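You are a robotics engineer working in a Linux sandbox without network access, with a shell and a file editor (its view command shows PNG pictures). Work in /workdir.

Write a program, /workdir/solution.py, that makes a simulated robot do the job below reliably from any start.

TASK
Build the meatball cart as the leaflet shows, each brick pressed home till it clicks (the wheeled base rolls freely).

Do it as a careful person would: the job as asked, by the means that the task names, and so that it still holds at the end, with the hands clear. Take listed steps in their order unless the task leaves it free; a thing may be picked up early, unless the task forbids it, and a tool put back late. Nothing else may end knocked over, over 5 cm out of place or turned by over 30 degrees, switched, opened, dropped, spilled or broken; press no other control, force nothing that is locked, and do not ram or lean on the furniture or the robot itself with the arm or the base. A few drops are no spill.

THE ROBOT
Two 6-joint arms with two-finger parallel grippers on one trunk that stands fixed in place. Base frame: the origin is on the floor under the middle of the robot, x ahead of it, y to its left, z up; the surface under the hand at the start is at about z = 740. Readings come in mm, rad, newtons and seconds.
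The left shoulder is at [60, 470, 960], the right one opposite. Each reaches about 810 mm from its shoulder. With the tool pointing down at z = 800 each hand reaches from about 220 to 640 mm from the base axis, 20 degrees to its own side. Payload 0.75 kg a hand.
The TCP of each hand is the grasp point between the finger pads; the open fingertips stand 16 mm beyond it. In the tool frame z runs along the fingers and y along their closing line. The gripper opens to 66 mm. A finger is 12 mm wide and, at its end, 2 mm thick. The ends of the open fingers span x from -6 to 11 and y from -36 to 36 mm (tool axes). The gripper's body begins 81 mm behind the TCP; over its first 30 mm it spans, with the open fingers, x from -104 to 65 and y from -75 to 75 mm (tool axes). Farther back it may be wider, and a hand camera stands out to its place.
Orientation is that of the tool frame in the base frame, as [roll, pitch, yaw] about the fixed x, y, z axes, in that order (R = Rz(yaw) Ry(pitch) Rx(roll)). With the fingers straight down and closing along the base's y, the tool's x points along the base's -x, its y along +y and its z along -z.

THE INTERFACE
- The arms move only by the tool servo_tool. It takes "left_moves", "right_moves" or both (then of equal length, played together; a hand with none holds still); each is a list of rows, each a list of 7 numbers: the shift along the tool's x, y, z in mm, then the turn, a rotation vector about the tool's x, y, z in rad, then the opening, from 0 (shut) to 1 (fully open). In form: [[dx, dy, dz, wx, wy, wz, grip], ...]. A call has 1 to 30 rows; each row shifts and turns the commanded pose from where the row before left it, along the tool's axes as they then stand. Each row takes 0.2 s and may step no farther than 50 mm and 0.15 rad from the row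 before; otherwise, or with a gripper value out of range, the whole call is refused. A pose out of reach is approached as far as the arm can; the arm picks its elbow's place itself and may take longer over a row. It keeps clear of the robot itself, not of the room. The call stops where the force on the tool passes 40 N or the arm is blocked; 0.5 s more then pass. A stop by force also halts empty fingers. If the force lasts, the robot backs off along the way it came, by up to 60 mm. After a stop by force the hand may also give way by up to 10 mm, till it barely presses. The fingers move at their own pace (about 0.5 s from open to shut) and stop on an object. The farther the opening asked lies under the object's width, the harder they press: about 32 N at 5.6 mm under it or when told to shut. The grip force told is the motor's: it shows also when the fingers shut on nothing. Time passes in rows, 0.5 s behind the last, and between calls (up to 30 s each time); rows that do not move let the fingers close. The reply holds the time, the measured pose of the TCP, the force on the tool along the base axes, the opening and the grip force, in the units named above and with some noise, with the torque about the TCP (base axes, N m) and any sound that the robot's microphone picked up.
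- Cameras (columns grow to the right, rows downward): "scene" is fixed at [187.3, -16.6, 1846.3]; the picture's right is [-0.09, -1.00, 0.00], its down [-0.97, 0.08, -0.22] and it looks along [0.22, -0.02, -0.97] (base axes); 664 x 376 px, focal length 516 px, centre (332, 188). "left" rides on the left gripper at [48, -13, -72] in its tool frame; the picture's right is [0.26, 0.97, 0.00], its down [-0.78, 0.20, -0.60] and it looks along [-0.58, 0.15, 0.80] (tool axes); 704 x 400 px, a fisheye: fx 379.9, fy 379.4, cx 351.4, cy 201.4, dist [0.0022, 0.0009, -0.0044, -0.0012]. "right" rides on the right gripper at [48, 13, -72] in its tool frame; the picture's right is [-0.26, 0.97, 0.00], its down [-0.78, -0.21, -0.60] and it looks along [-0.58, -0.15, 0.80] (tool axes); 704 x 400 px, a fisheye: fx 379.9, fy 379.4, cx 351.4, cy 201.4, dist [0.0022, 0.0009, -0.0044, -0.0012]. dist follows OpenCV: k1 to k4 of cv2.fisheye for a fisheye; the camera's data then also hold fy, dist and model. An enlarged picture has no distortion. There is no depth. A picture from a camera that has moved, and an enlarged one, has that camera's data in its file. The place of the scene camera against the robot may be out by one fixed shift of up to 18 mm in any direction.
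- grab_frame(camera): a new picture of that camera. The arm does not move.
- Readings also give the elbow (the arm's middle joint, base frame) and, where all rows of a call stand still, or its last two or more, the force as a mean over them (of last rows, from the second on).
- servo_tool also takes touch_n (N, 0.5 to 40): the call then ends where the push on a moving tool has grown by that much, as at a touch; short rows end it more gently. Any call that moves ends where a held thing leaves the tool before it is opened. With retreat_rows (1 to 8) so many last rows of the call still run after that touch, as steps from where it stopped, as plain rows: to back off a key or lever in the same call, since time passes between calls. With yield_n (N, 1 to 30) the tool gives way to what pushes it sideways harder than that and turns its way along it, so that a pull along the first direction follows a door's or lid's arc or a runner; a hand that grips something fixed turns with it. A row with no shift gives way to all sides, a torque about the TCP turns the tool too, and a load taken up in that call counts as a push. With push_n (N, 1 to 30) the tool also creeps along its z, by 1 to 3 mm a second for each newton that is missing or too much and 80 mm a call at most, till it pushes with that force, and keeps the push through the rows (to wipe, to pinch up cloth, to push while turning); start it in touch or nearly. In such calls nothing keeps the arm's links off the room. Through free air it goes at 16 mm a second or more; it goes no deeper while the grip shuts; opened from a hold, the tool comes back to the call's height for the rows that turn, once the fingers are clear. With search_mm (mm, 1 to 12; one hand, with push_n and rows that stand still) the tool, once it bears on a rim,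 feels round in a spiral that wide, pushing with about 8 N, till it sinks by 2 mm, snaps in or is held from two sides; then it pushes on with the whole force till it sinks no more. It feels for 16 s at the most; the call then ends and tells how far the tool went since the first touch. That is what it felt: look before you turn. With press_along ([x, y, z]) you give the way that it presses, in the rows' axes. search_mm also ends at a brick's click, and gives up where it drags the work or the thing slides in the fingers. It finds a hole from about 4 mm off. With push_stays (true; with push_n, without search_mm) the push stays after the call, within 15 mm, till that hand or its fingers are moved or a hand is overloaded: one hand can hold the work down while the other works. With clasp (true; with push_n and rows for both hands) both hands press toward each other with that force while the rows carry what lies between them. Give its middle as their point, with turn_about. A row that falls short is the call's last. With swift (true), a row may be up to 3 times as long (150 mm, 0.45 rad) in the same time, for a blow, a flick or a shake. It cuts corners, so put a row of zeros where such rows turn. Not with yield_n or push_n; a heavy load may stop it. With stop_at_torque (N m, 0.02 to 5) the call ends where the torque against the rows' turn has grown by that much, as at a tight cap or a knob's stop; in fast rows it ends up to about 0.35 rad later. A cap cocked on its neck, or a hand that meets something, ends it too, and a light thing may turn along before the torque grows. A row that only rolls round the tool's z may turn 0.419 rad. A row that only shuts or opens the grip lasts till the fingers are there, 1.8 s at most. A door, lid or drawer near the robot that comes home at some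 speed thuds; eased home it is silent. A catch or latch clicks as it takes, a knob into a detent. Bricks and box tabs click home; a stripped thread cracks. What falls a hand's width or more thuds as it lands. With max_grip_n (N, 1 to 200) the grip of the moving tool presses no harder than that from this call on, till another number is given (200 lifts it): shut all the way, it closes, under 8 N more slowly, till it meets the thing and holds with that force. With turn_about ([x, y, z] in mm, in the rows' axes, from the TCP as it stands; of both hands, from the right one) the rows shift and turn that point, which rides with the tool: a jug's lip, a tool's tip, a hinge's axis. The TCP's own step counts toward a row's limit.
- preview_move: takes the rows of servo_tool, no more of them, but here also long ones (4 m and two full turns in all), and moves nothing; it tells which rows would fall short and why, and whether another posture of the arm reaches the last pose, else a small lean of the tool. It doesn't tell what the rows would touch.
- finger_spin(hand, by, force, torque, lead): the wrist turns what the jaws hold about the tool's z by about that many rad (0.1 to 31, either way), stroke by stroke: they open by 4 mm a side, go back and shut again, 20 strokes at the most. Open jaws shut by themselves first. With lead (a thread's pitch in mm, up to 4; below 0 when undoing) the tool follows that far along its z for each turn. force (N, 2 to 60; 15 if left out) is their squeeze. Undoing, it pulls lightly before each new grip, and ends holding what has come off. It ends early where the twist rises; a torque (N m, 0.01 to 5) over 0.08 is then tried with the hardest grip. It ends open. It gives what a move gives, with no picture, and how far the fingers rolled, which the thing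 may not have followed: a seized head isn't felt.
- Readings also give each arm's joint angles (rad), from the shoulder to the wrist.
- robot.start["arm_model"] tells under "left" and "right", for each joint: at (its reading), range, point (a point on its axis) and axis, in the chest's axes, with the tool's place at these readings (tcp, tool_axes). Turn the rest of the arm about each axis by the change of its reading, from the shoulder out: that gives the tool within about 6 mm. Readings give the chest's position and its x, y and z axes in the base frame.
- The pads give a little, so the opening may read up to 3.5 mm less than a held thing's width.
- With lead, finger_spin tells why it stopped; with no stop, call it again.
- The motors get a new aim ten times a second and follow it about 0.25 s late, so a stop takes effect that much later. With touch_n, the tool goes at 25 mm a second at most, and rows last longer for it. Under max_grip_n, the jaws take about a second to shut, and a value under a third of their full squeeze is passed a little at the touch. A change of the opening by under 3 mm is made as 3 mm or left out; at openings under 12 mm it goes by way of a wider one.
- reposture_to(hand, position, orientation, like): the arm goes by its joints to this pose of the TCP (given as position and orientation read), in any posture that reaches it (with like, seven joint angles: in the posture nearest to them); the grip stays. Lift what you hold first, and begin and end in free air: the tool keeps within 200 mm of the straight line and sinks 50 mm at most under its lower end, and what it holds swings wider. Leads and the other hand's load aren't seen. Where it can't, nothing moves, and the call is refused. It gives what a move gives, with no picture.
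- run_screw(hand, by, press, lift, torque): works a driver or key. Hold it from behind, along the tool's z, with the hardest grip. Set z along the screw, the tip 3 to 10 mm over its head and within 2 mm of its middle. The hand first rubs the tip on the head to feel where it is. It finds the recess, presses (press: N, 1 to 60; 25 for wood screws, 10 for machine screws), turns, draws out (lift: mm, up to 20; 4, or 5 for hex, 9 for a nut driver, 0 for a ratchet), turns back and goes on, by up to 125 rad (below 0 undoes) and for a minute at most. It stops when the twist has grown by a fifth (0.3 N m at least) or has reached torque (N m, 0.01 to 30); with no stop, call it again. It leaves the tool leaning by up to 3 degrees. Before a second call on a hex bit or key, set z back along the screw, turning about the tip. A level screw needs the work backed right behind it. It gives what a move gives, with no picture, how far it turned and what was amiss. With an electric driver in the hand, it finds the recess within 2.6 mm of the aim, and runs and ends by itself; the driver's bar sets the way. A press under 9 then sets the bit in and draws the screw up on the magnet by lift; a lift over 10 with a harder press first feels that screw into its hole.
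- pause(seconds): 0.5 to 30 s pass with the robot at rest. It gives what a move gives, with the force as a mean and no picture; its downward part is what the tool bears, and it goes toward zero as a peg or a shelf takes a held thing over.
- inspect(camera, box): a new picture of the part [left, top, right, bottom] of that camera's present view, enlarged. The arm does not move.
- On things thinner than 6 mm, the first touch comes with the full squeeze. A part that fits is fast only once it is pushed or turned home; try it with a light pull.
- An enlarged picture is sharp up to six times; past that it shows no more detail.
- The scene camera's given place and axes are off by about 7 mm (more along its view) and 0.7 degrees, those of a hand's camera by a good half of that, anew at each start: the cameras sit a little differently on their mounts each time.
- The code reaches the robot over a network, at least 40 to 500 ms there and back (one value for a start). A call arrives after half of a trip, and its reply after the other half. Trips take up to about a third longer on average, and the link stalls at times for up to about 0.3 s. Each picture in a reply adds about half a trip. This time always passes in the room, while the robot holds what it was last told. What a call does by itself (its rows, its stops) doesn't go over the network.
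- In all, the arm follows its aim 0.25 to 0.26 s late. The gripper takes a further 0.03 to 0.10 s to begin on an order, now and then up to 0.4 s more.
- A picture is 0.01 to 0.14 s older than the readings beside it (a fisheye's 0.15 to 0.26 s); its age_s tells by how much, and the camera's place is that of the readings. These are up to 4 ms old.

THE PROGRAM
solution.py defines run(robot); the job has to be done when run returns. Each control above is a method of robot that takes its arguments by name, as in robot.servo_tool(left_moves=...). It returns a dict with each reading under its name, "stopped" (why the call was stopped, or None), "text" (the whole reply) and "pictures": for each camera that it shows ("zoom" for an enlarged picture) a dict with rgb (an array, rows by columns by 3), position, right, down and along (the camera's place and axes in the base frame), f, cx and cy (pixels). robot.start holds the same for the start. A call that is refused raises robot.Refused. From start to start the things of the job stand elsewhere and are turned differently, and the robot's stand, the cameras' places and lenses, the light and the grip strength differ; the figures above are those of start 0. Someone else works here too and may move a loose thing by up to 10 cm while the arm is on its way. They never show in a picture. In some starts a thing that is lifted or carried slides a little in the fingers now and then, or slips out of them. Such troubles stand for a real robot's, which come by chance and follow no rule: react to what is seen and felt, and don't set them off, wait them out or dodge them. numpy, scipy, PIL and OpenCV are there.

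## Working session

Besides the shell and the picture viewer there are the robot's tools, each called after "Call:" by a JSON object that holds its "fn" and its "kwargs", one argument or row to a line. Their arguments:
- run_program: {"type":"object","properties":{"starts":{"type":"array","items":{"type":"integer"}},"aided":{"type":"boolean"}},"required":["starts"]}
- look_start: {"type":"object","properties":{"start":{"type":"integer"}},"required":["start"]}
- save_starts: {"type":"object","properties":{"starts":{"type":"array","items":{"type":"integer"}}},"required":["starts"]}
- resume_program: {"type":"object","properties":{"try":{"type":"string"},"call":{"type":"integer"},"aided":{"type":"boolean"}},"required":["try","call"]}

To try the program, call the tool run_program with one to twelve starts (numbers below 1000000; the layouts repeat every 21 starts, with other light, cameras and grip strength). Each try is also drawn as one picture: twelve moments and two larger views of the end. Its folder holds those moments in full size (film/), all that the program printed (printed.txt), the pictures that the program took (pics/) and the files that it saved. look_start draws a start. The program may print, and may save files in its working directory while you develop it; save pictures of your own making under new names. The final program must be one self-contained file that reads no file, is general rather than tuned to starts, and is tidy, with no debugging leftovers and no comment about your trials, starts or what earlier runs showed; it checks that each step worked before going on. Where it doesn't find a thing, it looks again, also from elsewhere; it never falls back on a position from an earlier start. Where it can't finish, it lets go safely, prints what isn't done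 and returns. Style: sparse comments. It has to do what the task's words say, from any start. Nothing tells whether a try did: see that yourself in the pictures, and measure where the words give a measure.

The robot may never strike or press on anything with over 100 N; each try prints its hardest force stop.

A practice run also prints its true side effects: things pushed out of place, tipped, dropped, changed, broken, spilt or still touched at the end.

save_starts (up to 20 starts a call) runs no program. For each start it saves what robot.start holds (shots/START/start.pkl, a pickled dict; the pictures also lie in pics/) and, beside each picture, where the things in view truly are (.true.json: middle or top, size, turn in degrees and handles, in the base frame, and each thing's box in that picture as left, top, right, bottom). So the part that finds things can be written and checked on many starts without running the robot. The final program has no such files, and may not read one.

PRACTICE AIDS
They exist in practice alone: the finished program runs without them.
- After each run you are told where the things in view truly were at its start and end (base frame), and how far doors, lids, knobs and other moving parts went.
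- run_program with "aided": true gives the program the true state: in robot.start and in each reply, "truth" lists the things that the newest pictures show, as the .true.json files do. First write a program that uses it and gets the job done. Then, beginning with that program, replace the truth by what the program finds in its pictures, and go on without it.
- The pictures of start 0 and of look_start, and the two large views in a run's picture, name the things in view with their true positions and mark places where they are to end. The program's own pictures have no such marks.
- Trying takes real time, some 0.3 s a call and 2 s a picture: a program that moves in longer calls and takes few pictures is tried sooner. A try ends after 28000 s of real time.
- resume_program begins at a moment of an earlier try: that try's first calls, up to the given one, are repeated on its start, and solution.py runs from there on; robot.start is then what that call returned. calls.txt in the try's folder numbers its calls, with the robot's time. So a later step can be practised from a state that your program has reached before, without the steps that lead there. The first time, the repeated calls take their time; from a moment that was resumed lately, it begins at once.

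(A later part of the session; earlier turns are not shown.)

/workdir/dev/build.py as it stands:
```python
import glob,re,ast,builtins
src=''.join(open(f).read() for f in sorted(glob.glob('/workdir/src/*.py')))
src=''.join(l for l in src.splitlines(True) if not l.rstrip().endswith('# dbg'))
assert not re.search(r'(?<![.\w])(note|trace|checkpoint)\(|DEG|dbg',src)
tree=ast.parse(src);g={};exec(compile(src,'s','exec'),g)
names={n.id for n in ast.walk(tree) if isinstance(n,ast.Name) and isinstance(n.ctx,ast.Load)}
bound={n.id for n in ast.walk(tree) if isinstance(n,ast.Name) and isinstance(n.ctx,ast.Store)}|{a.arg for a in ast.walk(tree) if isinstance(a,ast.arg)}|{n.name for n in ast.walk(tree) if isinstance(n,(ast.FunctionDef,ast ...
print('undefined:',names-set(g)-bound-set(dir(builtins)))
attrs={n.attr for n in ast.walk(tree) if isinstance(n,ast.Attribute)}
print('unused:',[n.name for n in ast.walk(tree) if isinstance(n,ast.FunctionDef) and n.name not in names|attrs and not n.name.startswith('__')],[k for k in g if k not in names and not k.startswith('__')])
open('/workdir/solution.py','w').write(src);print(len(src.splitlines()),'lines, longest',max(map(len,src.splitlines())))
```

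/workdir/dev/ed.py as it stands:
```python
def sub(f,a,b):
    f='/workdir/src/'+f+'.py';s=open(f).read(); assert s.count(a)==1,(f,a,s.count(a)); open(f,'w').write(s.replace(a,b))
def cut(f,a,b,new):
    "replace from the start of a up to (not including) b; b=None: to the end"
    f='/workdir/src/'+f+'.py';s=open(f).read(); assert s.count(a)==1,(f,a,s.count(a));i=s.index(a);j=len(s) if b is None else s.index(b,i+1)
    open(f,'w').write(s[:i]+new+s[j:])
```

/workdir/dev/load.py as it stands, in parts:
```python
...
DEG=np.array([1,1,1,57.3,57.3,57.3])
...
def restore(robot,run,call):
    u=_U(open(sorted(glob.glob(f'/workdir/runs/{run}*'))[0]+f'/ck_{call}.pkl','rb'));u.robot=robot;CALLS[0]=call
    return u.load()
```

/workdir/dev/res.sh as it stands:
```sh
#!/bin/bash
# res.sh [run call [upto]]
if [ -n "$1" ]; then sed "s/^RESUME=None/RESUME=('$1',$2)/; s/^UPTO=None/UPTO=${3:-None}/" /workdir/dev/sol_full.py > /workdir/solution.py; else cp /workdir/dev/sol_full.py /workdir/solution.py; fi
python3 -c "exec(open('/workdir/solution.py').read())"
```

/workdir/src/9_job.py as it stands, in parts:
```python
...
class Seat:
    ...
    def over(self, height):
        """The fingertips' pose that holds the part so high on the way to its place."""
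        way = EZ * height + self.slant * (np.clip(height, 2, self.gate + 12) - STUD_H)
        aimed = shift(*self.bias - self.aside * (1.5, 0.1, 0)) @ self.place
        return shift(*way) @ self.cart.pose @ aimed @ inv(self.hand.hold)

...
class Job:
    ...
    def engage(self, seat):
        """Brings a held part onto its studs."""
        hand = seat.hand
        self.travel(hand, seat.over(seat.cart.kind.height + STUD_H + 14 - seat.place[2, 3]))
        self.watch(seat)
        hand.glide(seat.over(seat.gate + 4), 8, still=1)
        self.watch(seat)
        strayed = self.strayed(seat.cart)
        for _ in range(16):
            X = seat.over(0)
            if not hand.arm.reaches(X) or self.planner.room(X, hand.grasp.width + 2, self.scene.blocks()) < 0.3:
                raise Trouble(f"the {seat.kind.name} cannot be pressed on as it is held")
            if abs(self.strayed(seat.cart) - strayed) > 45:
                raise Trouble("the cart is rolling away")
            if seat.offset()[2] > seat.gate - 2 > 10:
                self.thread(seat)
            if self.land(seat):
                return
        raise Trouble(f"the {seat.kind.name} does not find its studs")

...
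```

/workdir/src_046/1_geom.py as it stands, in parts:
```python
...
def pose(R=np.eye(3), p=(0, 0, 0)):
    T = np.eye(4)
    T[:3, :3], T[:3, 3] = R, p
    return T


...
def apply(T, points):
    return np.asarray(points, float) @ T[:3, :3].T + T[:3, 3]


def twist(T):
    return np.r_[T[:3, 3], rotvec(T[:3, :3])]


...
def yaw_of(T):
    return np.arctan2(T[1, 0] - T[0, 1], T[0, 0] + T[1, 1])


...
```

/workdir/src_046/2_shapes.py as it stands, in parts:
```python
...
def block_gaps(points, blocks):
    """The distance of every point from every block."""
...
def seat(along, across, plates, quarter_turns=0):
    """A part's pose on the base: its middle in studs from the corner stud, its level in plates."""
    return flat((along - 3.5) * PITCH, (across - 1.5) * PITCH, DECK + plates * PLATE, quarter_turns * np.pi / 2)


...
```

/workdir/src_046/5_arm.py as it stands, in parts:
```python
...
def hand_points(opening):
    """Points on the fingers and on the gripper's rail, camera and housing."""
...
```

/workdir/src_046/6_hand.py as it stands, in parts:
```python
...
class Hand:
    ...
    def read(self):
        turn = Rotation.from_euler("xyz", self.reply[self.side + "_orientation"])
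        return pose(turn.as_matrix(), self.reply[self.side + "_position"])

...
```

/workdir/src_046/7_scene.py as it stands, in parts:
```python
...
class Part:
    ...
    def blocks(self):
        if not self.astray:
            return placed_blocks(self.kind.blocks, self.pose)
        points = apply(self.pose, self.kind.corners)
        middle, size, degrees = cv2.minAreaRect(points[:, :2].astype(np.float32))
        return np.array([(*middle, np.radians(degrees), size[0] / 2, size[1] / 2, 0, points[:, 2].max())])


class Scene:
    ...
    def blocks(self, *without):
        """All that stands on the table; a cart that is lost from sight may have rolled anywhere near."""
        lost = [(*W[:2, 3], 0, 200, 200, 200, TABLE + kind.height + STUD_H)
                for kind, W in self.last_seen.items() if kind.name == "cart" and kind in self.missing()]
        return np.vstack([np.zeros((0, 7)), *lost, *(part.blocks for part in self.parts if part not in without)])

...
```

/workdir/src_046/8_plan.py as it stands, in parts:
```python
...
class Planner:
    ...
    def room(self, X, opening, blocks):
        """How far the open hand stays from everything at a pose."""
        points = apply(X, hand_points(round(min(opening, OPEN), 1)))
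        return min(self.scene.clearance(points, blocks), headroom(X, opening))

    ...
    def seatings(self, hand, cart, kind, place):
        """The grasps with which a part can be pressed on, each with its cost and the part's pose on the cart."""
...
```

```bash
cd /workdir && cat > dev/t60.py <<'E'
import sys
exec(open('/workdir/dev/load.py').read())
os.chdir('/tmp')
class R: pass
def note(*a): pass
for run,ck in [('046_start59',536),('046_start59',561),('046_start60',None)]:
    if ck is None:
        ck=max(c for c in [int(f.split('ck_')[1][:-4]) for f in glob.glob(f'/workdir/runs/{run}/ck_*')] if c<222)
    J,x=restore(R(),run,ck);seat=x['seat'];h=seat.hand;P=J.planner
    B=J.scene.blocks()
    X0=seat.cart.pose@seat.place@h.grasp.pose
    print(run,ck,seat.kind.name,'grasp',twist(h.grasp.pose@pose(DOWN))*DEG,'hold dev',twist(h.hold@h.grasp.pose)*DEG)
    print(' planned room',P.room(X0,h.grasp.width+4,B),P.room(X0,h.grasp.width+2,B),'over0',P.room(seat.over(0),h.grasp.width+2,B),'aside',seat.aside,'slant',seat.slant, 'tips in cart',twist(inv(seat.cart.pose)@seat.over(0)@pose(DOWN))*DEG)
    pts=apply(seat.over(0),hand_points(round(h.grasp.width+2,1)))
    g=block_gaps(pts,B);i,j=np.unravel_index(g.argmin(),g.shape)
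    print(' nearest',hand_points(round(h.grasp.width+2,1))[i],apply(inv(seat.cart.pose),pts[i]),B[j].round(1))
    if seat.kind is SOY:
        for gr,c,T in P.seatings(h,seat.cart,seat.kind,LEAFLET[J.built][2])[:14]:
            print('   ',round(gr.cost+c,1),gr.offset,gr.tilt,gr.pose[2,3].round(1),round(np.degrees(yaw_of(T@gr.pose@pose(DOWN)))),round(P.room(seat.cart.pose@T@gr.pose,gr.width+4,B),1))
E
python3 dev/t60.py; sed -n '/def hand_points/,/^def /p' src/*.py | head -50
```

```text
046_start59 536 brown 1x1 round brick grasp [  1.85  -0.77   9.7   -0.    -0.   -22.5 ] hold dev [-0.2  -0.   -0.6   0.15 -0.07 -0.21]
 planned room 3.4068900774753508 3.406890077475368 over0 0.8907921938963952 aside [1. 0. 0.] slant [-0.32  0.15  0.  ] tips in cart [23.56 23.67 66.3   0.15  0.07 -0.21]
 nearest [  6.83 -15.12 -10.  ] [16.69  8.55 76.27] [386.  300.5   2.3  15.8  15.8   0.  816.4]
    4.1 2 -0.0 9.7 0 3.4
    4.1 2 -0.0 9.7 0 3.4
    4.1 2 -0.0 9.7 0 3.4
    4.1 2 -0.0 9.7 0 3.4
    4.1 2 -0.0 9.7 0 3.4
    4.1 2 -0.0 9.7 0 3.4
    4.1 2 -0.0 9.7 0 3.4
    4.1 2 -0.0 9.7 0 3.4
    4.1 2 -0.0 9.7 0 3.4
    4.1 2 -0.0 9.7 0 3.4
    4.1 2 -0.0 9.7 0 3.4
    4.1 2 -0.0 9.7 0 3.4
    4.1 2 -0.0 9.7 0 3.4
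    4.1 2 -0.0 9.7 0 3.4
046_start59 561 brown 1x1 round brick grasp [  1.85  -0.77   9.7   -0.    -0.   -22.5 ] hold dev [-0.48  0.1   0.24  0.28 -0.33 -0.13]
 planned room 3.406890077475319 3.4068900774753295 over0 0.9809019276508223 aside [1. 0. 0.] slant [-0.32  0.15  0.  ] tips in cart [23.29 23.57 67.14  0.28  0.33 -0.13]
 nearest [  6.83 -15.12 -10.  ] [16.48  8.41 77.11] [385.7 300.2   2.3  15.8  15.8   0.  816.4]
    4.1 2 -0.0 9.7 0 3.4
    4.1 2 -0.0 9.7 0 3.4
    4.1 2 -0.0 9.7 0 3.4
    4.1 2 -0.0 9.7 0 3.4
    4.1 2 -0.0 9.7 0 3.4
    4.1 2 -0.0 9.7 0 3.4
    4.1 2 -0.0 9.7 0 3.4
    4.1 2 -0.0 9.7 0 3.4
    4.1 2 -0.0 9.7 0 3.4
    4.1 2 -0.0 9.7 0 3.4
    4.1 2 -0.0 9.7 0 3.4
    4.1 2 -0.0 9.7 0 3.4
    4.1 2 -0.0 9.7 0 3.4
    4.1 2 -0.0 9.7 0 3.4
046_start60 192 yellow 3x4 plate grasp [ -4.     0.     0.8    0.    -0.   180.01] hold dev [ 0.8   0.13  0.33 -0.23 -0.24 -0.12]
 planned room 2.1540659228537584 1.2806248474865052 over0 1.6655827807779304 aside [0. 0. 0.] slant [ 0. -0. -0.] tips in cart [-40.14  -4.8   51.93   0.01   0.37 -90.12]
 nearest [ -5.  -24.8   0. ] [-64.95  -9.75  52.01] [342.  247.    0.5  31.8  15.8   0.  790.8]
def hand_points(opening):
    """Points on the fingers and on the gripper's rail, camera and housing."""
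    points = [p for side in (-1, 1) for depth in (*range(0, 20, 2), 21, 24, 28, 32, 37, 43, 52, 64, 76)
              for p in finger_outline(opening, side, depth, 4)]
    for x0, x1, y, z0, z1 in ((-35, 26, opening / 2 + 30, -66, -85), (-42, 26, 76, -96, -135),
                              (38, 62, 28, -82, -116), (-126, -42, 26, -110, -162)):
        grid = [np.linspace(a, b, int((b - a) / 20) + 2) for a, b in ((x0, x1), (-y, y))]
        points += [*itertools.product(*grid, [z0]), *box_corners(x0, x1, -y, y, z1, z1)[::2]]
    return np.array(points)


class Arm:
    """Kinematics in six angles: azimuth, shoulder, elbow, forearm roll, wrist pitch, tool roll."""

    def __init__(self, model, chest):
        shoulder, elbow, wrist = (np.array(model["point"][i]) for i in (1, 3, 5))
        self.shoulder = shoulder + chest
        self.lengths = [np.linalg.norm(b - a) for a, b in
                        ((shoulder, elbow), (elbow, wrist), (wrist, np.array(model["tcp"])))]
        self.correct(np.zeros(len(ERRORS)))

    def correct(self, errors):
        self.errors = errors
        self.stand = shift(*self.shoulder) @ from_twist(errors[:6]) @ shift(*-self.shoulder)
        self.tool = TIPS @ from_twist(errors[12:18] + errors[18:])

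    def chain(self, q):
        """The tool's pose, and each joint's axis and place."""
        R, p, axes, places = np.eye(3), self.shoulder, [], []
        for angle, axis, length in zip(q, (EZ, EY, EY, EZ, EY, EZ), (0, *self.lengths[:2], 0, self.lengths[2], 0)):
            axes.append(R @ axis)
            places.append(p)
            R = R @ rot(axis * angle)
            p = p + R[:, 2] * length
        return pose(R, p), np.array(axes), np.array(places)

    def wrist(self, T):
        return T[:3, 3] - self.lengths[2] * T[:3, 2] - self.shoulder

    def angles(self, T):
        w, (a, b, _) = self.wrist(T), self.lengths
        bend = np.arccos(np.clip((w @ w - a * a - b * b) / (2 * a * b), -1, 1))
        lean = np.arctan2(np.hypot(w[0], w[1]), w[2]) - np.arctan2(b * np.sin(bend), a + b * np.cos(bend))
        azimuth = np.arctan2(w[1], w[0])
        M = (rot(EZ * azimuth) @ rot(EY * (lean + bend))).T @ T[:3, :3]
        return np.array([azimuth, lean, bend, np.arctan2(M[1, 2], M[0, 2]),
                         np.arccos(np.clip(M[2, 2], -1, 1)), np.arctan2(M[2, 1], -M[2, 0])])

    def tips(self, q):
        """Where the fingertips truly are at these readings."""
```

```bash
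cd /workdir && python3 - <<'E'
exec(open('/workdir/dev/ed.py').read())
sub('9_job','''            X = seat.over(0)
''','''            X = seat.cart.pose @ seat.place @ inv(hand.hold)
''')
E
python3 dev/build.py; awk 'length>120' solution.py | wc -l; wc -l solution.py; python3 -m pyflakes solution.py 2>/dev/null | head; bash dev/res.sh; cat solution.py
```

```text
undefined: set()
unused: [] []
2429 lines, longest 120
0
2429 solution.py
exec(open('/workdir/dev/load.py').read())
RESUME=None
UPTO=None
real_run=run
def hook(J,x): pass
#HOOK
def run(robot):
    try: main(Counted(robot))
    finally: save_trace(robot)
def main(robot):
    if not RESUME: return real_run(robot)
    J,x=restore(robot,*RESUME)
    N=Job(robot)
    for a,b in zip([J,*J.hands],[N,*N.hands]):
        for k,v in vars(b).items(): vars(a).setdefault(k,v)
    for h in J.hands: h.taken=h.tips if h.taken is None else h.taken
    try:
        hook(J,x)
        once=[1];count=J.built+1
        if 'place' in x: J.persist(lambda:J.mount(x['hand'],x['cart'],x['place']) if once and once.pop() else J.add(count))
        [J.persist(J.add,c) for c in range(J.built+1,UPTO+1)] if UPTO else J.assemble()
    except Stuck as e: print('Stopping',e)
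    J.persist(J.retire);J.report()
```

```bash
cd /workdir && python3 dev/build.py && cp solution.py dev/sol_047.py && head -c 600 solution.py
```

```text
undefined: set()
unused: [] []
2429 lines, longest 120
"""Builds the meatball cart of the leaflet from the loose bricks on the table."""
import contextlib
import copy
import functools
import itertools

import cv2
import numpy as np
from scipy.linalg import block_diag
from scipy.optimize import linear_sum_assignment
from scipy.spatial import ConvexHull
from scipy.spatial.transform import Rotation

EX, EY, EZ = np.eye(3)


# ---------------------------------------------------------------- poses

def rot(vector):
    return cv2.Rodrigues(np.asarray(vector, float))[0]


def rotvec(R):
    return Rotation.from_matrix(R).as_rotvec()


def pose(R=np.eye(
```

Call:
{"fn": "run_program", "kwargs": {
  "starts": [65,66]
}}

```text
start 65: the program ran to its end; ended at 1306 s after 745 calls; force stops 2, the hardest at 41 N; side effects: none; picture: runs/047_start65/film.png
truly, at the start (base frame, mm): dark grey wheeled base middle [443.0, -74.0, 758.0], turned -68.0 degrees; blue two-by-four brick middle [296.0, -195.0, 752.0], turned -151.0 degrees; blue two-by-four brick middle [547.0, 230.0, 752.0], turned 74.0 degrees; white one-by-four brick middle [443.0, 196.0, 752.0], turned 169.0 degrees; light green round brick middle [394.0, -291.0, 752.0], turned 14.0 degrees; yellow three-by-four building plate middle [411.0, -640.0, 745.0], turned -149.0 degrees; yellow three-by-four building plate middle [395.0, 127.0, 745.0], turned 72.0 degrees; grey round brick middle [473.0, -390.0, 752.0], turned -104.0 degrees; black two-by-two building plate middle [576.0, -210.0, 745.0], turned 111.0 degrees;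 orange two-by-two brick middle [565.0, 4.0, 752.0], turned 146.0 degrees; white round brick middle [326.0, -319.0, 752.0], turned 134.0 degrees; red round brick middle [555.0, 148.0, 752.0], turned 0.0 degrees; brown round brick middle [230.0, 12.0, 752.0], turned -25.0 degrees; white one-by-four window frame middle [292.0, 2.0, 761.0], turned 26.0 degrees; white one-by-four window frame middle [451.0, -200.0, 761.0], turned 120.0 degrees; red two-by-eight building plate middle [579.0, -352.0, 745.0], turned 23.0 degrees
truly, at the end (base frame, mm): dark grey wheeled base middle [501.0, -569.0, 758.0], turned 14.0 degrees; blue two-by-four brick middle [455.0, -581.0, 784.0], turned -76.0 degrees; blue two-by-four brick middle [548.0, -558.0, 784.0], turned -76.0 degrees; white one-by-four brick middle [507.0, -593.0, 784.0], turned 14.0 degrees; light green round brick middle [497.0, -554.0, 784.0], turned 14.0 degrees; yellow three-by-four building plate middle [462.0, -579.0, 796.0], turned 104.0 degrees; yellow three-by-four building plate middle [540.0, -560.0, 796.0], turned -76.0 degrees; grey round brick middle [497.0, -554.0, 803.0], turned -76.0 degrees; black two-by-two building plate middle [497.0, -554.0, 816.0], turned 104.0 degrees; orange two-by-two brick middle [470.0, -577.0, 809.0], turned 104.0 degrees; white round brick middle [536.0, -578.0, 809.0], turned 104.0 degrees; red round brick middle [483.0, -598.0, 809.0], turned 177.0 degrees; brown round brick middle [519.0, -540.0, 809.0], turned -23.0 degrees; white one-by-four window frame middle [447.0, -583.0, 819.0], turned -76.0 degrees; white one-by-four window frame middle [556.0, -556.0, 819.0], turned -76.0 degrees; red two-by-eight building plate middle [501.0, -569.0, 841.0], turned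 14.0 degrees
The cart is built, and every part has clicked.

start 66: the program ran to its end; ended at 1298 s after 821 calls; force stops 1, the hardest at 42 N; side effects: none; picture: runs/047_start66/film.png
truly, at the start (base frame, mm): dark grey wheeled base middle [510.0, 141.0, 758.0], turned 10.0 degrees; blue two-by-four brick middle [404.0, 14.0, 752.0], turned 165.0 degrees; blue two-by-four brick middle [422.0, 281.0, 752.0], turned -35.0 degrees; white one-by-four brick middle [404.0, 195.0, 752.0], turned 73.0 degrees; light green round brick middle [459.0, -413.0, 752.0], turned -5.0 degrees; yellow three-by-four building plate middle [434.0, -196.0, 745.0], turned 80.0 degrees; yellow three-by-four building plate middle [544.0, 469.0, 745.0], turned -2.0 degrees; grey round brick middle [530.0, -382.0, 752.0], turned 175.0 degrees; black two-by-two building plate middle [458.0, -350.0, 745.0], turned -146.0 degrees; orange two-by-two brick middle [302.0, 169.0, 752.0], turned -84.0 degrees; white round brick middle [271.0, -32.0, 752.0], turned -87.0 degrees; red round brick middle [314.0, 110.0, 752.0], turned 168.0 degrees; brown round brick middle [409.0, -77.0, 752.0], turned 25.0 degrees; white one-by-four window frame middle [305.0, 442.0, 761.0], turned -53.0 degrees; white one-by-four window frame middle [298.0, -197.0, 761.0], turned 163.0 degrees; red two-by-eight building plate middle [542.0, -80.0, 745.0], turned 67.0 degrees
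truly, at the end (base frame, mm): dark grey wheeled base middle [490.0, 401.0, 758.0], turned 14.0 degrees; blue two-by-four brick middle [537.0, 412.0, 784.0], turned -76.0 degrees; blue two-by-four brick middle [443.0, 389.0, 784.0], turned -76.0 degrees; white one-by-four brick middle [496.0, 377.0, 784.0], turned -166.0 degrees; yellow three-by-four building plate middle [529.0, 410.0, 796.0], turned 104.0 degrees; yellow three-by-four building plate middle [451.0, 391.0, 797.0], turned 104.0 degrees; black two-by-two building plate middle [486.0, 416.0, 816.0], turned -166.0 degrees; orange two-by-two brick middle [459.0, 393.0, 809.0], turned 14.0 degrees; white round brick middle [525.0, 393.0, 809.0], turned -76.0 degrees; red round brick middle [472.0, 372.0, 809.0], turned 139.0 degrees; brown round brick middle [508.0, 430.0, 809.0], turned 110.0 degrees; white one-by-four window frame middle [436.0, 387.0, 819.0], turned -76.0 degrees; white one-by-four window frame middle [544.0, 414.0, 819.0], turned -76.0 degrees; red two-by-eight building plate middle [490.0, 401.0, 841.0], turned -166.0 degrees; red two-by-three sloped brick middle [451.0, 391.0, 854.0], turned -166.0 degrees; red two-by-three sloped brick middle [529.0, 410.0, 854.0], turned 14.0 degrees
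The cart is built, and every part has clicked.
```

View /workdir/runs/047_start65/film.png

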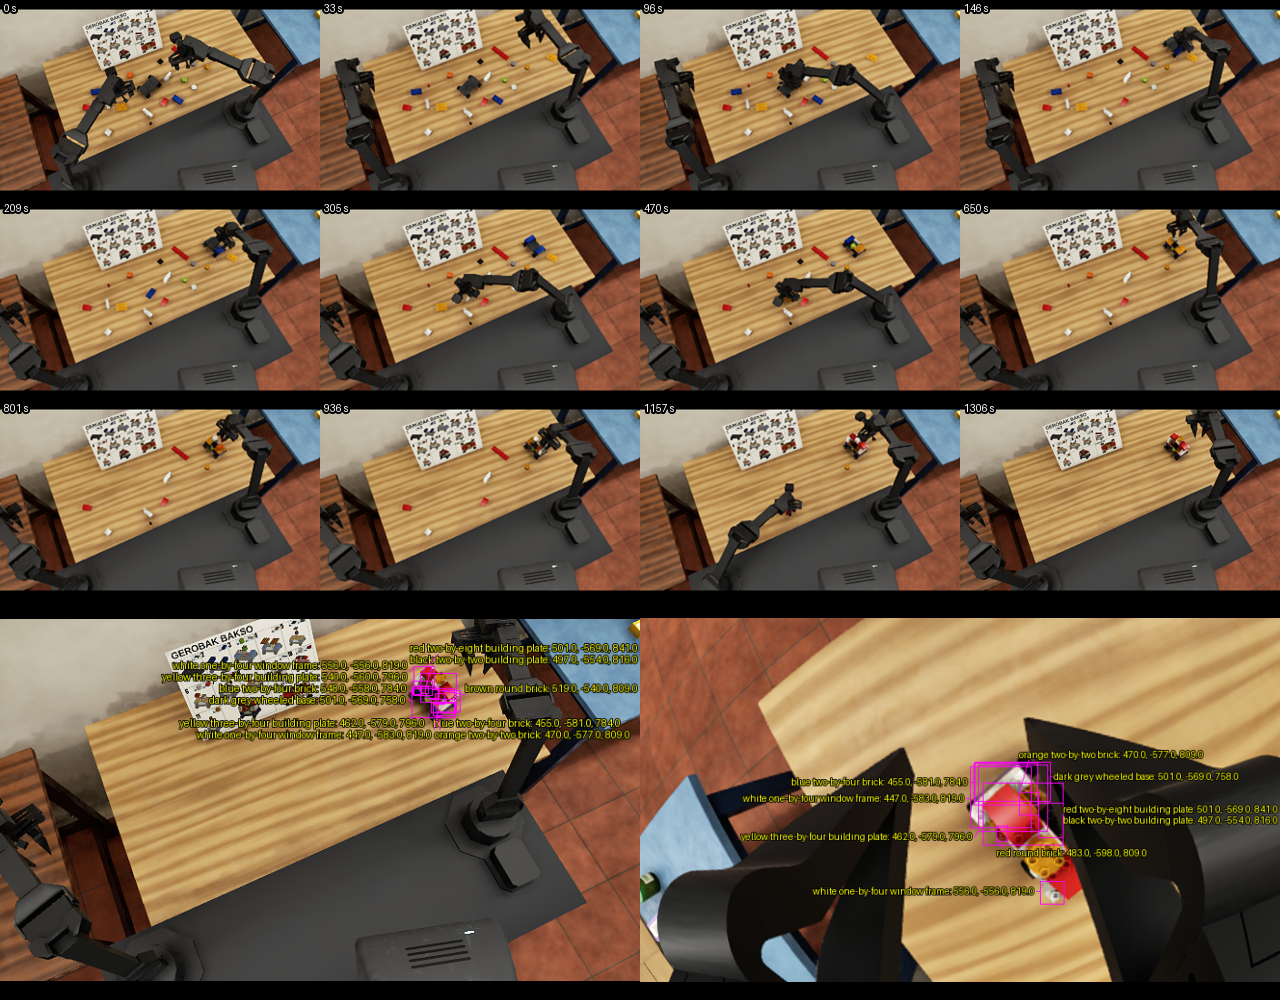

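```bash
cd /workdir && ls runs/047_start65 runs/047_start65/film && cmp solution.py dev/sol_047.py && echo same; ls start0/pics
```

```text
runs/047_start65:
calls.txt
film
film.png
pics
printed.txt
solution.py

runs/047_start65/film:
00_0s.png
01_33s.png
02_96s.png
03_146s.png
04_209s.png
05_305s.png
06_470s.png
07_650s.png
08_801s.png
09_936s.png
10_1157s.png
11_1306s.png
same
000_left.json
000_left.png
000_right.json
000_right.png
000_scene.json
000_scene.png
```

Call:
{"fn": "run_program", "kwargs": {
  "starts": [20,67,68,70,71,72,73,74]
}}

```text
start 20: the program ran to its end; ended at 1374 s after 834 calls; force stops 1, the hardest at 46 N; side effects: none; picture: runs/048_start20/film.png
truly, at the start (base frame, mm): dark grey wheeled base middle [562.0, 309.0, 758.0], turned 75.0 degrees; blue two-by-four brick middle [362.0, -158.0, 752.0], turned 47.0 degrees; blue two-by-four brick middle [294.0, 384.0, 752.0], turned 161.0 degrees; white one-by-four brick middle [529.0, 170.0, 752.0], turned 132.0 degrees; light green round brick middle [333.0, -316.0, 752.0], turned 45.0 degrees; yellow three-by-four building plate middle [411.0, -492.0, 745.0], turned 65.0 degrees; yellow three-by-four building plate middle [453.0, 288.0, 745.0], turned 88.0 degrees; grey round brick middle [479.0, -225.0, 752.0], turned -18.0 degrees; black two-by-two building plate middle [280.0, -471.0, 745.0], turned 153.0 degrees; orange two-by-two brick middle [309.0, -15.0, 752.0], turned 61.0 degrees; white round brick middle [269.0, -295.0, 752.0], turned 150.0 degrees; red round brick middle [677.0, 261.0, 752.0], turned -61.0 degrees; white one-by-four window frame middle [269.0, 528.0, 761.0], turned -25.0 degrees; white one-by-four window frame middle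 [593.0, 105.0, 761.0], turned 8.0 degrees; red two-by-eight building plate middle [578.0, -179.0, 745.0], turned 70.0 degrees; red two-by-three sloped brick middle [396.0, 392.0, 752.0], turned 40.0 degrees
truly, at the end (base frame, mm): dark grey wheeled base middle [475.0, 457.0, 758.0], turned 21.0 degrees; blue two-by-four brick middle [519.0, 474.0, 784.0], turned 111.0 degrees; blue two-by-four brick middle [430.0, 440.0, 784.0], turned -69.0 degrees; white one-by-four brick middle [483.0, 435.0, 784.0], turned -159.0 degrees; yellow three-by-four building plate middle [512.0, 471.0, 797.0], turned -69.0 degrees; yellow three-by-four building plate middle [437.0, 443.0, 796.0], turned 111.0 degrees; grey round brick middle [469.0, 472.0, 803.0], turned 111.0 degrees; black two-by-two building plate middle [469.0, 472.0, 816.0], turned 111.0 degrees; orange two-by-two brick middle [445.0, 446.0, 809.0], turned 111.0 degrees; white round brick middle [510.0, 454.0, 809.0], turned 21.0 degrees; red round brick middle [461.0, 426.0, 809.0], turned -106.0 degrees; white one-by-four window frame middle [422.0, 437.0, 819.0], turned -69.0 degrees; white one-by-four window frame middle [527.0, 477.0, 819.0], turned -69.0 degrees; red two-by-eight building plate middle [474.0, 457.0, 841.0], turned -159.0 degrees; red two-by-three sloped brick middle [512.0, 471.0, 854.0], turned 21.0 degrees; red two-by-three sloped brick middle [437.0, 443.0, 854.0], turned -159.0 degrees
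The cart is built, and every part has clicked.

start 67: the program ran to its end; ended at 1583 s after 920 calls; force stops 0; side effects: none; picture: runs/048_start67/film.png
truly, at the start (base frame, mm): dark grey wheeled base middle [555.0, 194.0, 758.0], turned 115.0 degrees; blue two-by-four brick middle [551.0, -44.0, 752.0], turned 158.0 degrees; blue two-by-four brick middle [351.0, 202.0, 752.0], turned 86.0 degrees; white one-by-four brick middle [258.0, 15.0, 752.0], turned -99.0 degrees; light green round brick middle [498.0, -353.0, 752.0], turned -29.0 degrees; yellow three-by-four building plate middle [377.0, -270.0, 745.0], turned 58.0 degrees; yellow three-by-four building plate middle [449.0, 418.0, 745.0], turned 75.0 degrees; grey round brick middle [512.0, -170.0, 752.0], turned 15.0 degrees; black two-by-two building plate middle [400.0, -32.0, 745.0], turned -165.0 degrees; orange two-by-two brick middle [580.0, -170.0, 752.0], turned -174.0 degrees; white round brick middle [340.0, -38.0, 752.0], turned -151.0 degrees; red round brick middle [331.0, -85.0, 752.0], turned 126.0 degrees; brown round brick middle [443.0, 85.0, 752.0], turned 7.0 degrees; white one-by-four window frame middle [461.0, -63.0, 761.0], turned 76.0 degrees; white one-by-four window frame middle [553.0, -440.0, 761.0], turned -14.0 degrees; red two-by-eight building plate middle [399.0, -402.0, 745.0], turned 145.0 degrees
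truly, at the end (base frame, mm): dark grey wheeled base middle [392.0, 226.0, 758.0], turned 168.0 degrees; blue two-by-four brick middle [439.0, 217.0, 784.0], turned 78.0 degrees; blue two-by-four brick middle [345.0, 236.0, 784.0], turned -102.0 degrees; white one-by-four brick middle [387.0, 203.0, 784.0], turned -12.0 degrees; light green round brick middle [395.0, 242.0, 784.0], turned 78.0 degrees; yellow three-by-four building plate middle [431.0, 218.0, 797.0], turned 78.0 degrees; yellow three-by-four building plate middle [353.0, 235.0, 796.0], turned -102.0 degrees; grey round brick middle [395.0, 242.0, 803.0], turned 78.0 degrees; black two-by-two building plate middle [395.0, 242.0, 816.0], turned -102.0 degrees; orange two-by-two brick middle [361.0, 233.0, 809.0], turned -102.0 degrees; white round brick middle [420.0, 204.0, 809.0], turned -102.0 degrees; red round brick middle [363.0, 208.0, 809.0], turned 100.0 degrees; brown round brick middle [420.0, 245.0, 809.0], turned 40.0 degrees; white one-by-four window frame middle [337.0, 238.0, 819.0], turned 78.0 degrees; white one-by-four window frame middle [447.0, 215.0, 819.0], turned 78.0 degrees; red two-by-eight building plate middle [392.0, 226.0, 841.0], turned -12.0 degrees
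The cart is built, and every part has clicked.

start 68: the program ran to its end; ended at 1734 s after 887 calls; force stops 0; side effects: none; picture: runs/048_start68/film.png
truly, at the start (base frame, mm): dark grey wheeled base middle [665.0, 373.0, 758.0], turned -33.0 degrees; blue two-by-four brick middle [498.0, 268.0, 752.0], turned -42.0 degrees; blue two-by-four brick middle [392.0, 462.0, 752.0], turned -87.0 degrees; white one-by-four brick middle [483.0, 4.0, 752.0], turned 85.0 degrees; light green round brick middle [632.0, -326.0, 752.0], turned -159.0 degrees; yellow three-by-four building plate middle [365.0, -371.0, 745.0], turned -81.0 degrees; yellow three-by-four building plate middle [497.0, 480.0, 745.0], turned -131.0 degrees; grey round brick middle [434.0, -27.0, 752.0], turned -111.0 degrees; black two-by-two building plate middle [603.0, 139.0, 745.0], turned -121.0 degrees; orange two-by-two brick middle [587.0, 59.0, 752.0], turned -5.0 degrees; white round brick middle [622.0, -56.0, 752.0], turned 79.0 degrees; red round brick middle [308.0, 471.0, 752.0], turned 132.0 degrees; brown round brick middle [551.0, 134.0, 752.0], turned -42.0 degrees; white one-by-four window frame middle [373.0, 323.0, 761.0], turned 5.0 degrees; white one-by-four window frame middle [405.0, -87.0, 761.0], turned 20.0 degrees; red two-by-eight building plate middle [569.0, -152.0, 745.0], turned 30.0 degrees
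truly, at the end (base frame, mm): dark grey wheeled base middle [437.0, 165.0, 758.0], turned 116.0 degrees; blue two-by-four brick middle [458.0, 122.0, 784.0], turned 26.0 degrees; blue two-by-four brick middle [416.0, 208.0, 784.0], turned -154.0 degrees; white one-by-four brick middle [459.0, 176.0, 784.0], turned -64.0 degrees; yellow three-by-four building plate middle [420.0, 201.0, 796.0], turned 26.0 degrees; yellow three-by-four building plate middle [455.0, 129.0, 796.0], turned -154.0 degrees; grey round brick middle [423.0, 158.0, 803.0], turned -64.0 degrees; black two-by-two building plate middle [423.0, 158.0, 816.0], turned -154.0 degrees; orange two-by-two brick middle [451.0, 136.0, 809.0], turned 26.0 degrees; white round brick middle [437.0, 201.0, 809.0], turned 116.0 degrees; red round brick middle [469.0, 154.0, 809.0], turned 157.0 degrees; brown round brick middle [405.0, 176.0, 809.0], turned -107.0 degrees; white one-by-four window frame middle [462.0, 115.0, 819.0], turned 26.0 degrees; white one-by-four window frame middle [412.0, 215.0, 819.0], turned -154.0 degrees; red two-by-eight building plate middle [437.0, 165.0, 841.0], turned -64.0 degrees; red two-by-three sloped brick middle [455.0, 129.0, 854.0], turned -64.0 degrees
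The cart is built, and every part has clicked.

start 70: the program ran to its end; ended at 1692 s after 975 calls; force stops 1, the hardest at 42 N; side effects: none; picture: runs/048_start70/film.png
truly, at the start (base frame, mm): dark grey wheeled base middle [581.0, 93.0, 758.0], turned -95.0 degrees; blue two-by-four brick middle [527.0, -166.0, 752.0], turned -105.0 degrees; blue two-by-four brick middle [527.0, 482.0, 752.0], turned -161.0 degrees; white one-by-four brick middle [425.0, 249.0, 752.0], turned -37.0 degrees; light green round brick middle [479.0, 23.0, 752.0], turned -139.0 degrees; yellow three-by-four building plate middle [428.0, -423.0, 745.0], turned 169.0 degrees; yellow three-by-four building plate middle [305.0, 176.0, 745.0], turned -33.0 degrees; grey round brick middle [425.0, -111.0, 752.0], turned 26.0 degrees; black two-by-two building plate middle [378.0, -243.0, 745.0], turned 141.0 degrees; orange two-by-two brick middle [285.0, -62.0, 752.0], turned 126.0 degrees; white round brick middle [405.0, 109.0, 752.0], turned 63.0 degrees; red round brick middle [366.0, 7.0, 752.0], turned -80.0 degrees; brown round brick middle [432.0, -30.0, 752.0], turned 73.0 degrees; white one-by-four window frame middle [315.0, 441.0, 761.0], turned 112.0 degrees; white one-by-four window frame middle [338.0, -52.0, 761.0], turned -78.0 degrees; red two-by-eight building plate middle [573.0, -477.0, 745.0], turned 82.0 degrees
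truly, at the end (base frame, mm): dark grey wheeled base middle [415.0, 261.0, 758.0], turned 115.0 degrees; blue two-by-four brick middle [395.0, 304.0, 784.0], turned 25.0 degrees; white one-by-four brick middle [394.0, 250.0, 784.0], turned -65.0 degrees; yellow three-by-four building plate middle [432.0, 224.0, 796.0], turned 25.0 degrees; yellow three-by-four building plate middle [398.0, 297.0, 796.0], turned -155.0 degrees; grey round brick middle [430.0, 268.0, 803.0], turned 25.0 degrees; black two-by-two building plate middle [430.0, 268.0, 816.0], turned 115.0 degrees; orange two-by-two brick middle [402.0, 290.0, 809.0], turned 115.0 degrees; white round brick middle [415.0, 225.0, 809.0], turned 115.0 degrees; red round brick middle [384.0, 272.0, 809.0], turned 53.0 degrees; brown round brick middle [447.0, 249.0, 809.0], turned 69.0 degrees; white one-by-four window frame middle [392.0, 311.0, 819.0], turned -155.0 degrees; white one-by-four window frame middle [439.0, 210.0, 819.0], turned -155.0 degrees; red two-by-eight building plate middle [415.0, 261.0, 841.0], turned -65.0 degrees; red two-by-three sloped brick middle [399.0, 297.0, 854.0], turned 115.0 degrees; red two-by-three sloped brick middle [432.0, 224.0, 854.0], turned -65.0 degrees
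The cart is built, and every part has clicked.

start 71: the program ran to its end; ended at 1265 s after 744 calls; force stops 0; side effects: none; picture: runs/048_start71/film.png
truly, at the start (base frame, mm): dark grey wheeled base middle [626.0, 296.0, 758.0], turned 78.0 degrees; blue two-by-four brick middle [298.0, -9.0, 752.0], turned 27.0 degrees; blue two-by-four brick middle [462.0, 371.0, 752.0], turned -13.0 degrees; white one-by-four brick middle [394.0, 139.0, 752.0], turned -145.0 degrees; light green round brick middle [421.0, -251.0, 752.0], turned -50.0 degrees; yellow three-by-four building plate middle [290.0, -94.0, 745.0], turned -47.0 degrees; yellow three-by-four building plate middle [505.0, 104.0, 745.0], turned 37.0 degrees; grey round brick middle [369.0, -348.0, 752.0], turned -105.0 degrees; black two-by-two building plate middle [409.0, 64.0, 745.0], turned -45.0 degrees; orange two-by-two brick middle [492.0, 33.0, 752.0], turned -176.0 degrees; white round brick middle [606.0, -41.0, 752.0], turned 0.0 degrees; red round brick middle [531.0, 325.0, 752.0], turned 76.0 degrees; brown round brick middle [339.0, 415.0, 752.0], turned -44.0 degrees; white one-by-four window frame middle [474.0, 178.0, 761.0], turned -169.0 degrees; white one-by-four window frame middle [392.0, -23.0, 761.0], turned -54.0 degrees; red two-by-eight building plate middle [487.0, -108.0, 745.0], turned 121.0 degrees
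truly, at the end (base frame, mm): dark grey wheeled base middle [420.0, 331.0, 758.0], turned 3.0 degrees; blue two-by-four brick middle [468.0, 333.0, 784.0], turned -87.0 degrees; blue two-by-four brick middle [372.0, 328.0, 784.0], turned -87.0 degrees; white one-by-four brick middle [421.0, 307.0, 784.0], turned -177.0 degrees; light green round brick middle [419.0, 347.0, 784.0], turned -87.0 degrees; yellow three-by-four building plate middle [460.0, 332.0, 797.0], turned 93.0 degrees; yellow three-by-four building plate middle [380.0, 329.0, 797.0], turned 93.0 degrees; black two-by-two building plate middle [419.0, 346.0, 816.0], turned 3.0 degrees; orange two-by-two brick middle [388.0, 329.0, 809.0], turned -87.0 degrees; white round brick middle [452.0, 316.0, 809.0], turned 3.0 degrees; red round brick middle [397.0, 305.0, 809.0], turned 13.0 degrees; brown round brick middle [442.0, 356.0, 809.0], turned -39.0 degrees; white one-by-four window frame middle [364.0, 328.0, 819.0], turned 92.0 degrees; white one-by-four window frame middle [475.0, 333.0, 819.0], turned -87.0 degrees; red two-by-eight building plate middle [420.0, 331.0, 841.0], turned -177.0 degrees; red two-by-three sloped brick middle [380.0, 329.0, 854.0], turned -177.0 degrees
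The cart is built, and every part has clicked.

start 72: the program ran to its end; ended at 1516 s after 745 calls; force stops 1, the hardest at 42 N; side effects: none; picture: runs/048_start72/film.png
truly, at the start (base frame, mm): dark grey wheeled base middle [562.0, 401.0, 758.0], turned -78.0 degrees; blue two-by-four brick middle [409.0, -99.0, 752.0], turned -7.0 degrees; blue two-by-four brick middle [285.0, 200.0, 752.0], turned -165.0 degrees; white one-by-four brick middle [437.0, 564.0, 752.0], turned 148.0 degrees; light green round brick middle [429.0, -377.0, 752.0], turned 68.0 degrees; yellow three-by-four building plate middle [285.0, -22.0, 745.0], turned 91.0 degrees; yellow three-by-four building plate middle [341.0, 396.0, 745.0], turned -48.0 degrees; grey round brick middle [304.0, -279.0, 752.0], turned 131.0 degrees; black two-by-two building plate middle [350.0, 48.0, 745.0], turned 85.0 degrees; orange two-by-two brick middle [507.0, -15.0, 752.0], turned 158.0 degrees; white round brick middle [297.0, -379.0, 752.0], turned 27.0 degrees; red round brick middle [321.0, 261.0, 752.0], turned 48.0 degrees; brown round brick middle [224.0, -75.0, 752.0], turned -160.0 degrees; white one-by-four window frame middle [330.0, 128.0, 761.0], turned -143.0 degrees; white one-by-four window frame middle [458.0, 102.0, 761.0], turned -46.0 degrees; red two-by-eight building plate middle [462.0, -214.0, 745.0], turned -35.0 degrees
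truly, at the end (base frame, mm): dark grey wheeled base middle [328.0, 44.0, 758.0], turned -59.0 degrees; blue two-by-four brick middle [353.0, 3.0, 784.0], turned -149.0 degrees; blue two-by-four brick middle [303.0, 86.0, 784.0], turned 31.0 degrees; white one-by-four brick middle [307.0, 32.0, 784.0], turned 121.0 degrees; light green round brick middle [342.0, 53.0, 784.0], turned 31.0 degrees; yellow three-by-four building plate middle [349.0, 10.0, 796.0], turned -149.0 degrees; yellow three-by-four building plate middle [307.0, 79.0, 796.0], turned -149.0 degrees; grey round brick middle [342.0, 53.0, 803.0], turned 121.0 degrees; black two-by-two building plate middle [342.0, 53.0, 816.0], turned 121.0 degrees; orange two-by-two brick middle [312.0, 72.0, 809.0], turned 121.0 degrees; white round brick middle [331.0, 9.0, 809.0], turned 31.0 degrees; red round brick middle [295.0, 53.0, 809.0], turned -59.0 degrees; brown round brick middle [361.0, 36.0, 809.0], turned -41.0 degrees; white one-by-four window frame middle [299.0, 93.0, 819.0], turned 31.0 degrees; white one-by-four window frame middle [357.0, -4.0, 819.0], turned 31.0 degrees; red two-by-eight building plate middle [328.0, 45.0, 841.0], turned 121.0 degrees
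Stopping: the cart is nowhere to be seen.
Not done: the red 2x8 plate of step 9.
Not done: the white 2x2 brick of step 10.
Not done: the red sloped brick of step 10.
Not done: the red sloped brick of step 10.
Not done: the yellow round brick of step 11.

start 73: the program ran to its end; ended at 1589 s after 890 calls; force stops 0; side effects: none; picture: runs/048_start73/film.png
truly, at the start (base frame, mm): dark grey wheeled base middle [547.0, 187.0, 758.0], turned 141.0 degrees; blue two-by-four brick middle [586.0, 2.0, 752.0], turned 134.0 degrees; blue two-by-four brick middle [368.0, -14.0, 752.0], turned -164.0 degrees; white one-by-four brick middle [323.0, 67.0, 752.0], turned 70.0 degrees; light green round brick middle [545.0, -198.0, 752.0], turned -42.0 degrees; yellow three-by-four building plate middle [652.0, -310.0, 745.0], turned 150.0 degrees; yellow three-by-four building plate middle [546.0, 317.0, 745.0], turned -157.0 degrees; grey round brick middle [482.0, -369.0, 752.0], turned -78.0 degrees; black two-by-two building plate middle [388.0, -296.0, 745.0], turned 107.0 degrees; orange two-by-two brick middle [412.0, 340.0, 752.0], turned -74.0 degrees; white round brick middle [385.0, -446.0, 752.0], turned 118.0 degrees; red round brick middle [325.0, 307.0, 752.0], turned -88.0 degrees; white one-by-four window frame middle [349.0, 177.0, 761.0], turned -82.0 degrees; white one-by-four window frame middle [544.0, -110.0, 761.0], turned 48.0 degrees; red two-by-eight building plate middle [436.0, -579.0, 745.0], turned 112.0 degrees; red two-by-three sloped brick middle [438.0, -110.0, 752.0], turned -147.0 degrees
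truly, at the end (base frame, mm): dark grey wheeled base middle [471.0, 327.0, 758.0], turned 138.0 degrees; blue two-by-four brick middle [506.0, 294.0, 784.0], turned 48.0 degrees; blue two-by-four brick middle [435.0, 359.0, 784.0], turned 48.0 degrees; white one-by-four brick middle [455.0, 309.0, 784.0], turned 138.0 degrees; yellow three-by-four building plate middle [500.0, 300.0, 796.0], turned 48.0 degrees; yellow three-by-four building plate middle [441.0, 353.0, 796.0], turned -132.0 degrees; grey round brick middle [482.0, 338.0, 803.0], turned -42.0 degrees; black two-by-two building plate middle [481.0, 338.0, 816.0], turned -42.0 degrees; orange two-by-two brick middle [447.0, 348.0, 809.0], turned -132.0 degrees; white round brick middle [484.0, 293.0, 809.0], turned 48.0 degrees; red round brick middle [437.0, 325.0, 809.0], turned 166.0 degrees; white one-by-four window frame middle [429.0, 364.0, 819.0], turned 48.0 degrees; white one-by-four window frame middle [512.0, 289.0, 819.0], turned -132.0 degrees; red two-by-eight building plate middle [471.0, 326.0, 841.0], turned -42.0 degrees; red two-by-three sloped brick middle [500.0, 300.0, 854.0], turned -42.0 degrees; red two-by-three sloped brick middle [441.0, 353.0, 854.0], turned 138.0 degrees
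The cart is built, and every part has clicked.

start 74: the program ran to its end; ended at 1941 s after 1061 calls; force stops 0; side effects: none; picture: runs/048_start74/film.png
truly, at the start (base frame, mm): dark grey wheeled base middle [674.0, 346.0, 758.0], turned -120.0 degrees; blue two-by-four brick middle [544.0, -243.0, 752.0], turned -4.0 degrees; blue two-by-four brick middle [448.0, -5.0, 752.0], turned -23.0 degrees; white one-by-four brick middle [325.0, 124.0, 752.0], turned -104.0 degrees; light green round brick middle [498.0, -167.0, 752.0], turned -111.0 degrees; yellow three-by-four building plate middle [400.0, -294.0, 745.0], turned 13.0 degrees; yellow three-by-four building plate middle [377.0, 309.0, 745.0], turned 100.0 degrees; grey round brick middle [406.0, -178.0, 752.0], turned 39.0 degrees; black two-by-two building plate middle [529.0, -353.0, 745.0], turned 14.0 degrees; orange two-by-two brick middle [551.0, 454.0, 752.0], turned 122.0 degrees; white round brick middle [344.0, 41.0, 752.0], turned -110.0 degrees; red round brick middle [643.0, 141.0, 752.0], turned -22.0 degrees; brown round brick middle [444.0, 59.0, 752.0], turned -178.0 degrees; white one-by-four window frame middle [408.0, 513.0, 761.0], turned 61.0 degrees; white one-by-four window frame middle [446.0, -66.0, 761.0], turned 176.0 degrees; red two-by-eight building plate middle [626.0, -64.0, 745.0], turned -138.0 degrees
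truly, at the end (base frame, mm): dark grey wheeled base middle [437.0, 520.0, 758.0], turned -16.0 degrees; blue two-by-four brick middle [391.0, 533.0, 784.0], turned -106.0 degrees; blue two-by-four brick middle [484.0, 507.0, 784.0], turned -106.0 degrees; white one-by-four brick middle [444.0, 543.0, 784.0], turned -16.0 degrees; light green round brick middle [433.0, 504.0, 784.0], turned -16.0 degrees; yellow three-by-four building plate middle [399.0, 531.0, 797.0], turned 74.0 degrees; yellow three-by-four building plate middle [476.0, 509.0, 796.0], turned -106.0 degrees; grey round brick middle [433.0, 504.0, 803.0], turned -16.0 degrees; black two-by-two building plate middle [433.0, 504.0, 816.0], turned -16.0 degrees; orange two-by-two brick middle [468.0, 511.0, 809.0], turned 74.0 degrees; white round brick middle [411.0, 544.0, 809.0], turned -106.0 degrees; red round brick middle [467.0, 536.0, 809.0], turned 96.0 degrees; brown round brick middle [408.0, 503.0, 809.0], turned 46.0 degrees; white one-by-four window frame middle [491.0, 504.0, 819.0], turned 74.0 degrees; white one-by-four window frame middle [384.0, 535.0, 819.0], turned 74.0 degrees; red two-by-eight building plate middle [437.0, 520.0, 841.0], turned -16.0 degrees
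The cart is built, and every part has clicked.
```

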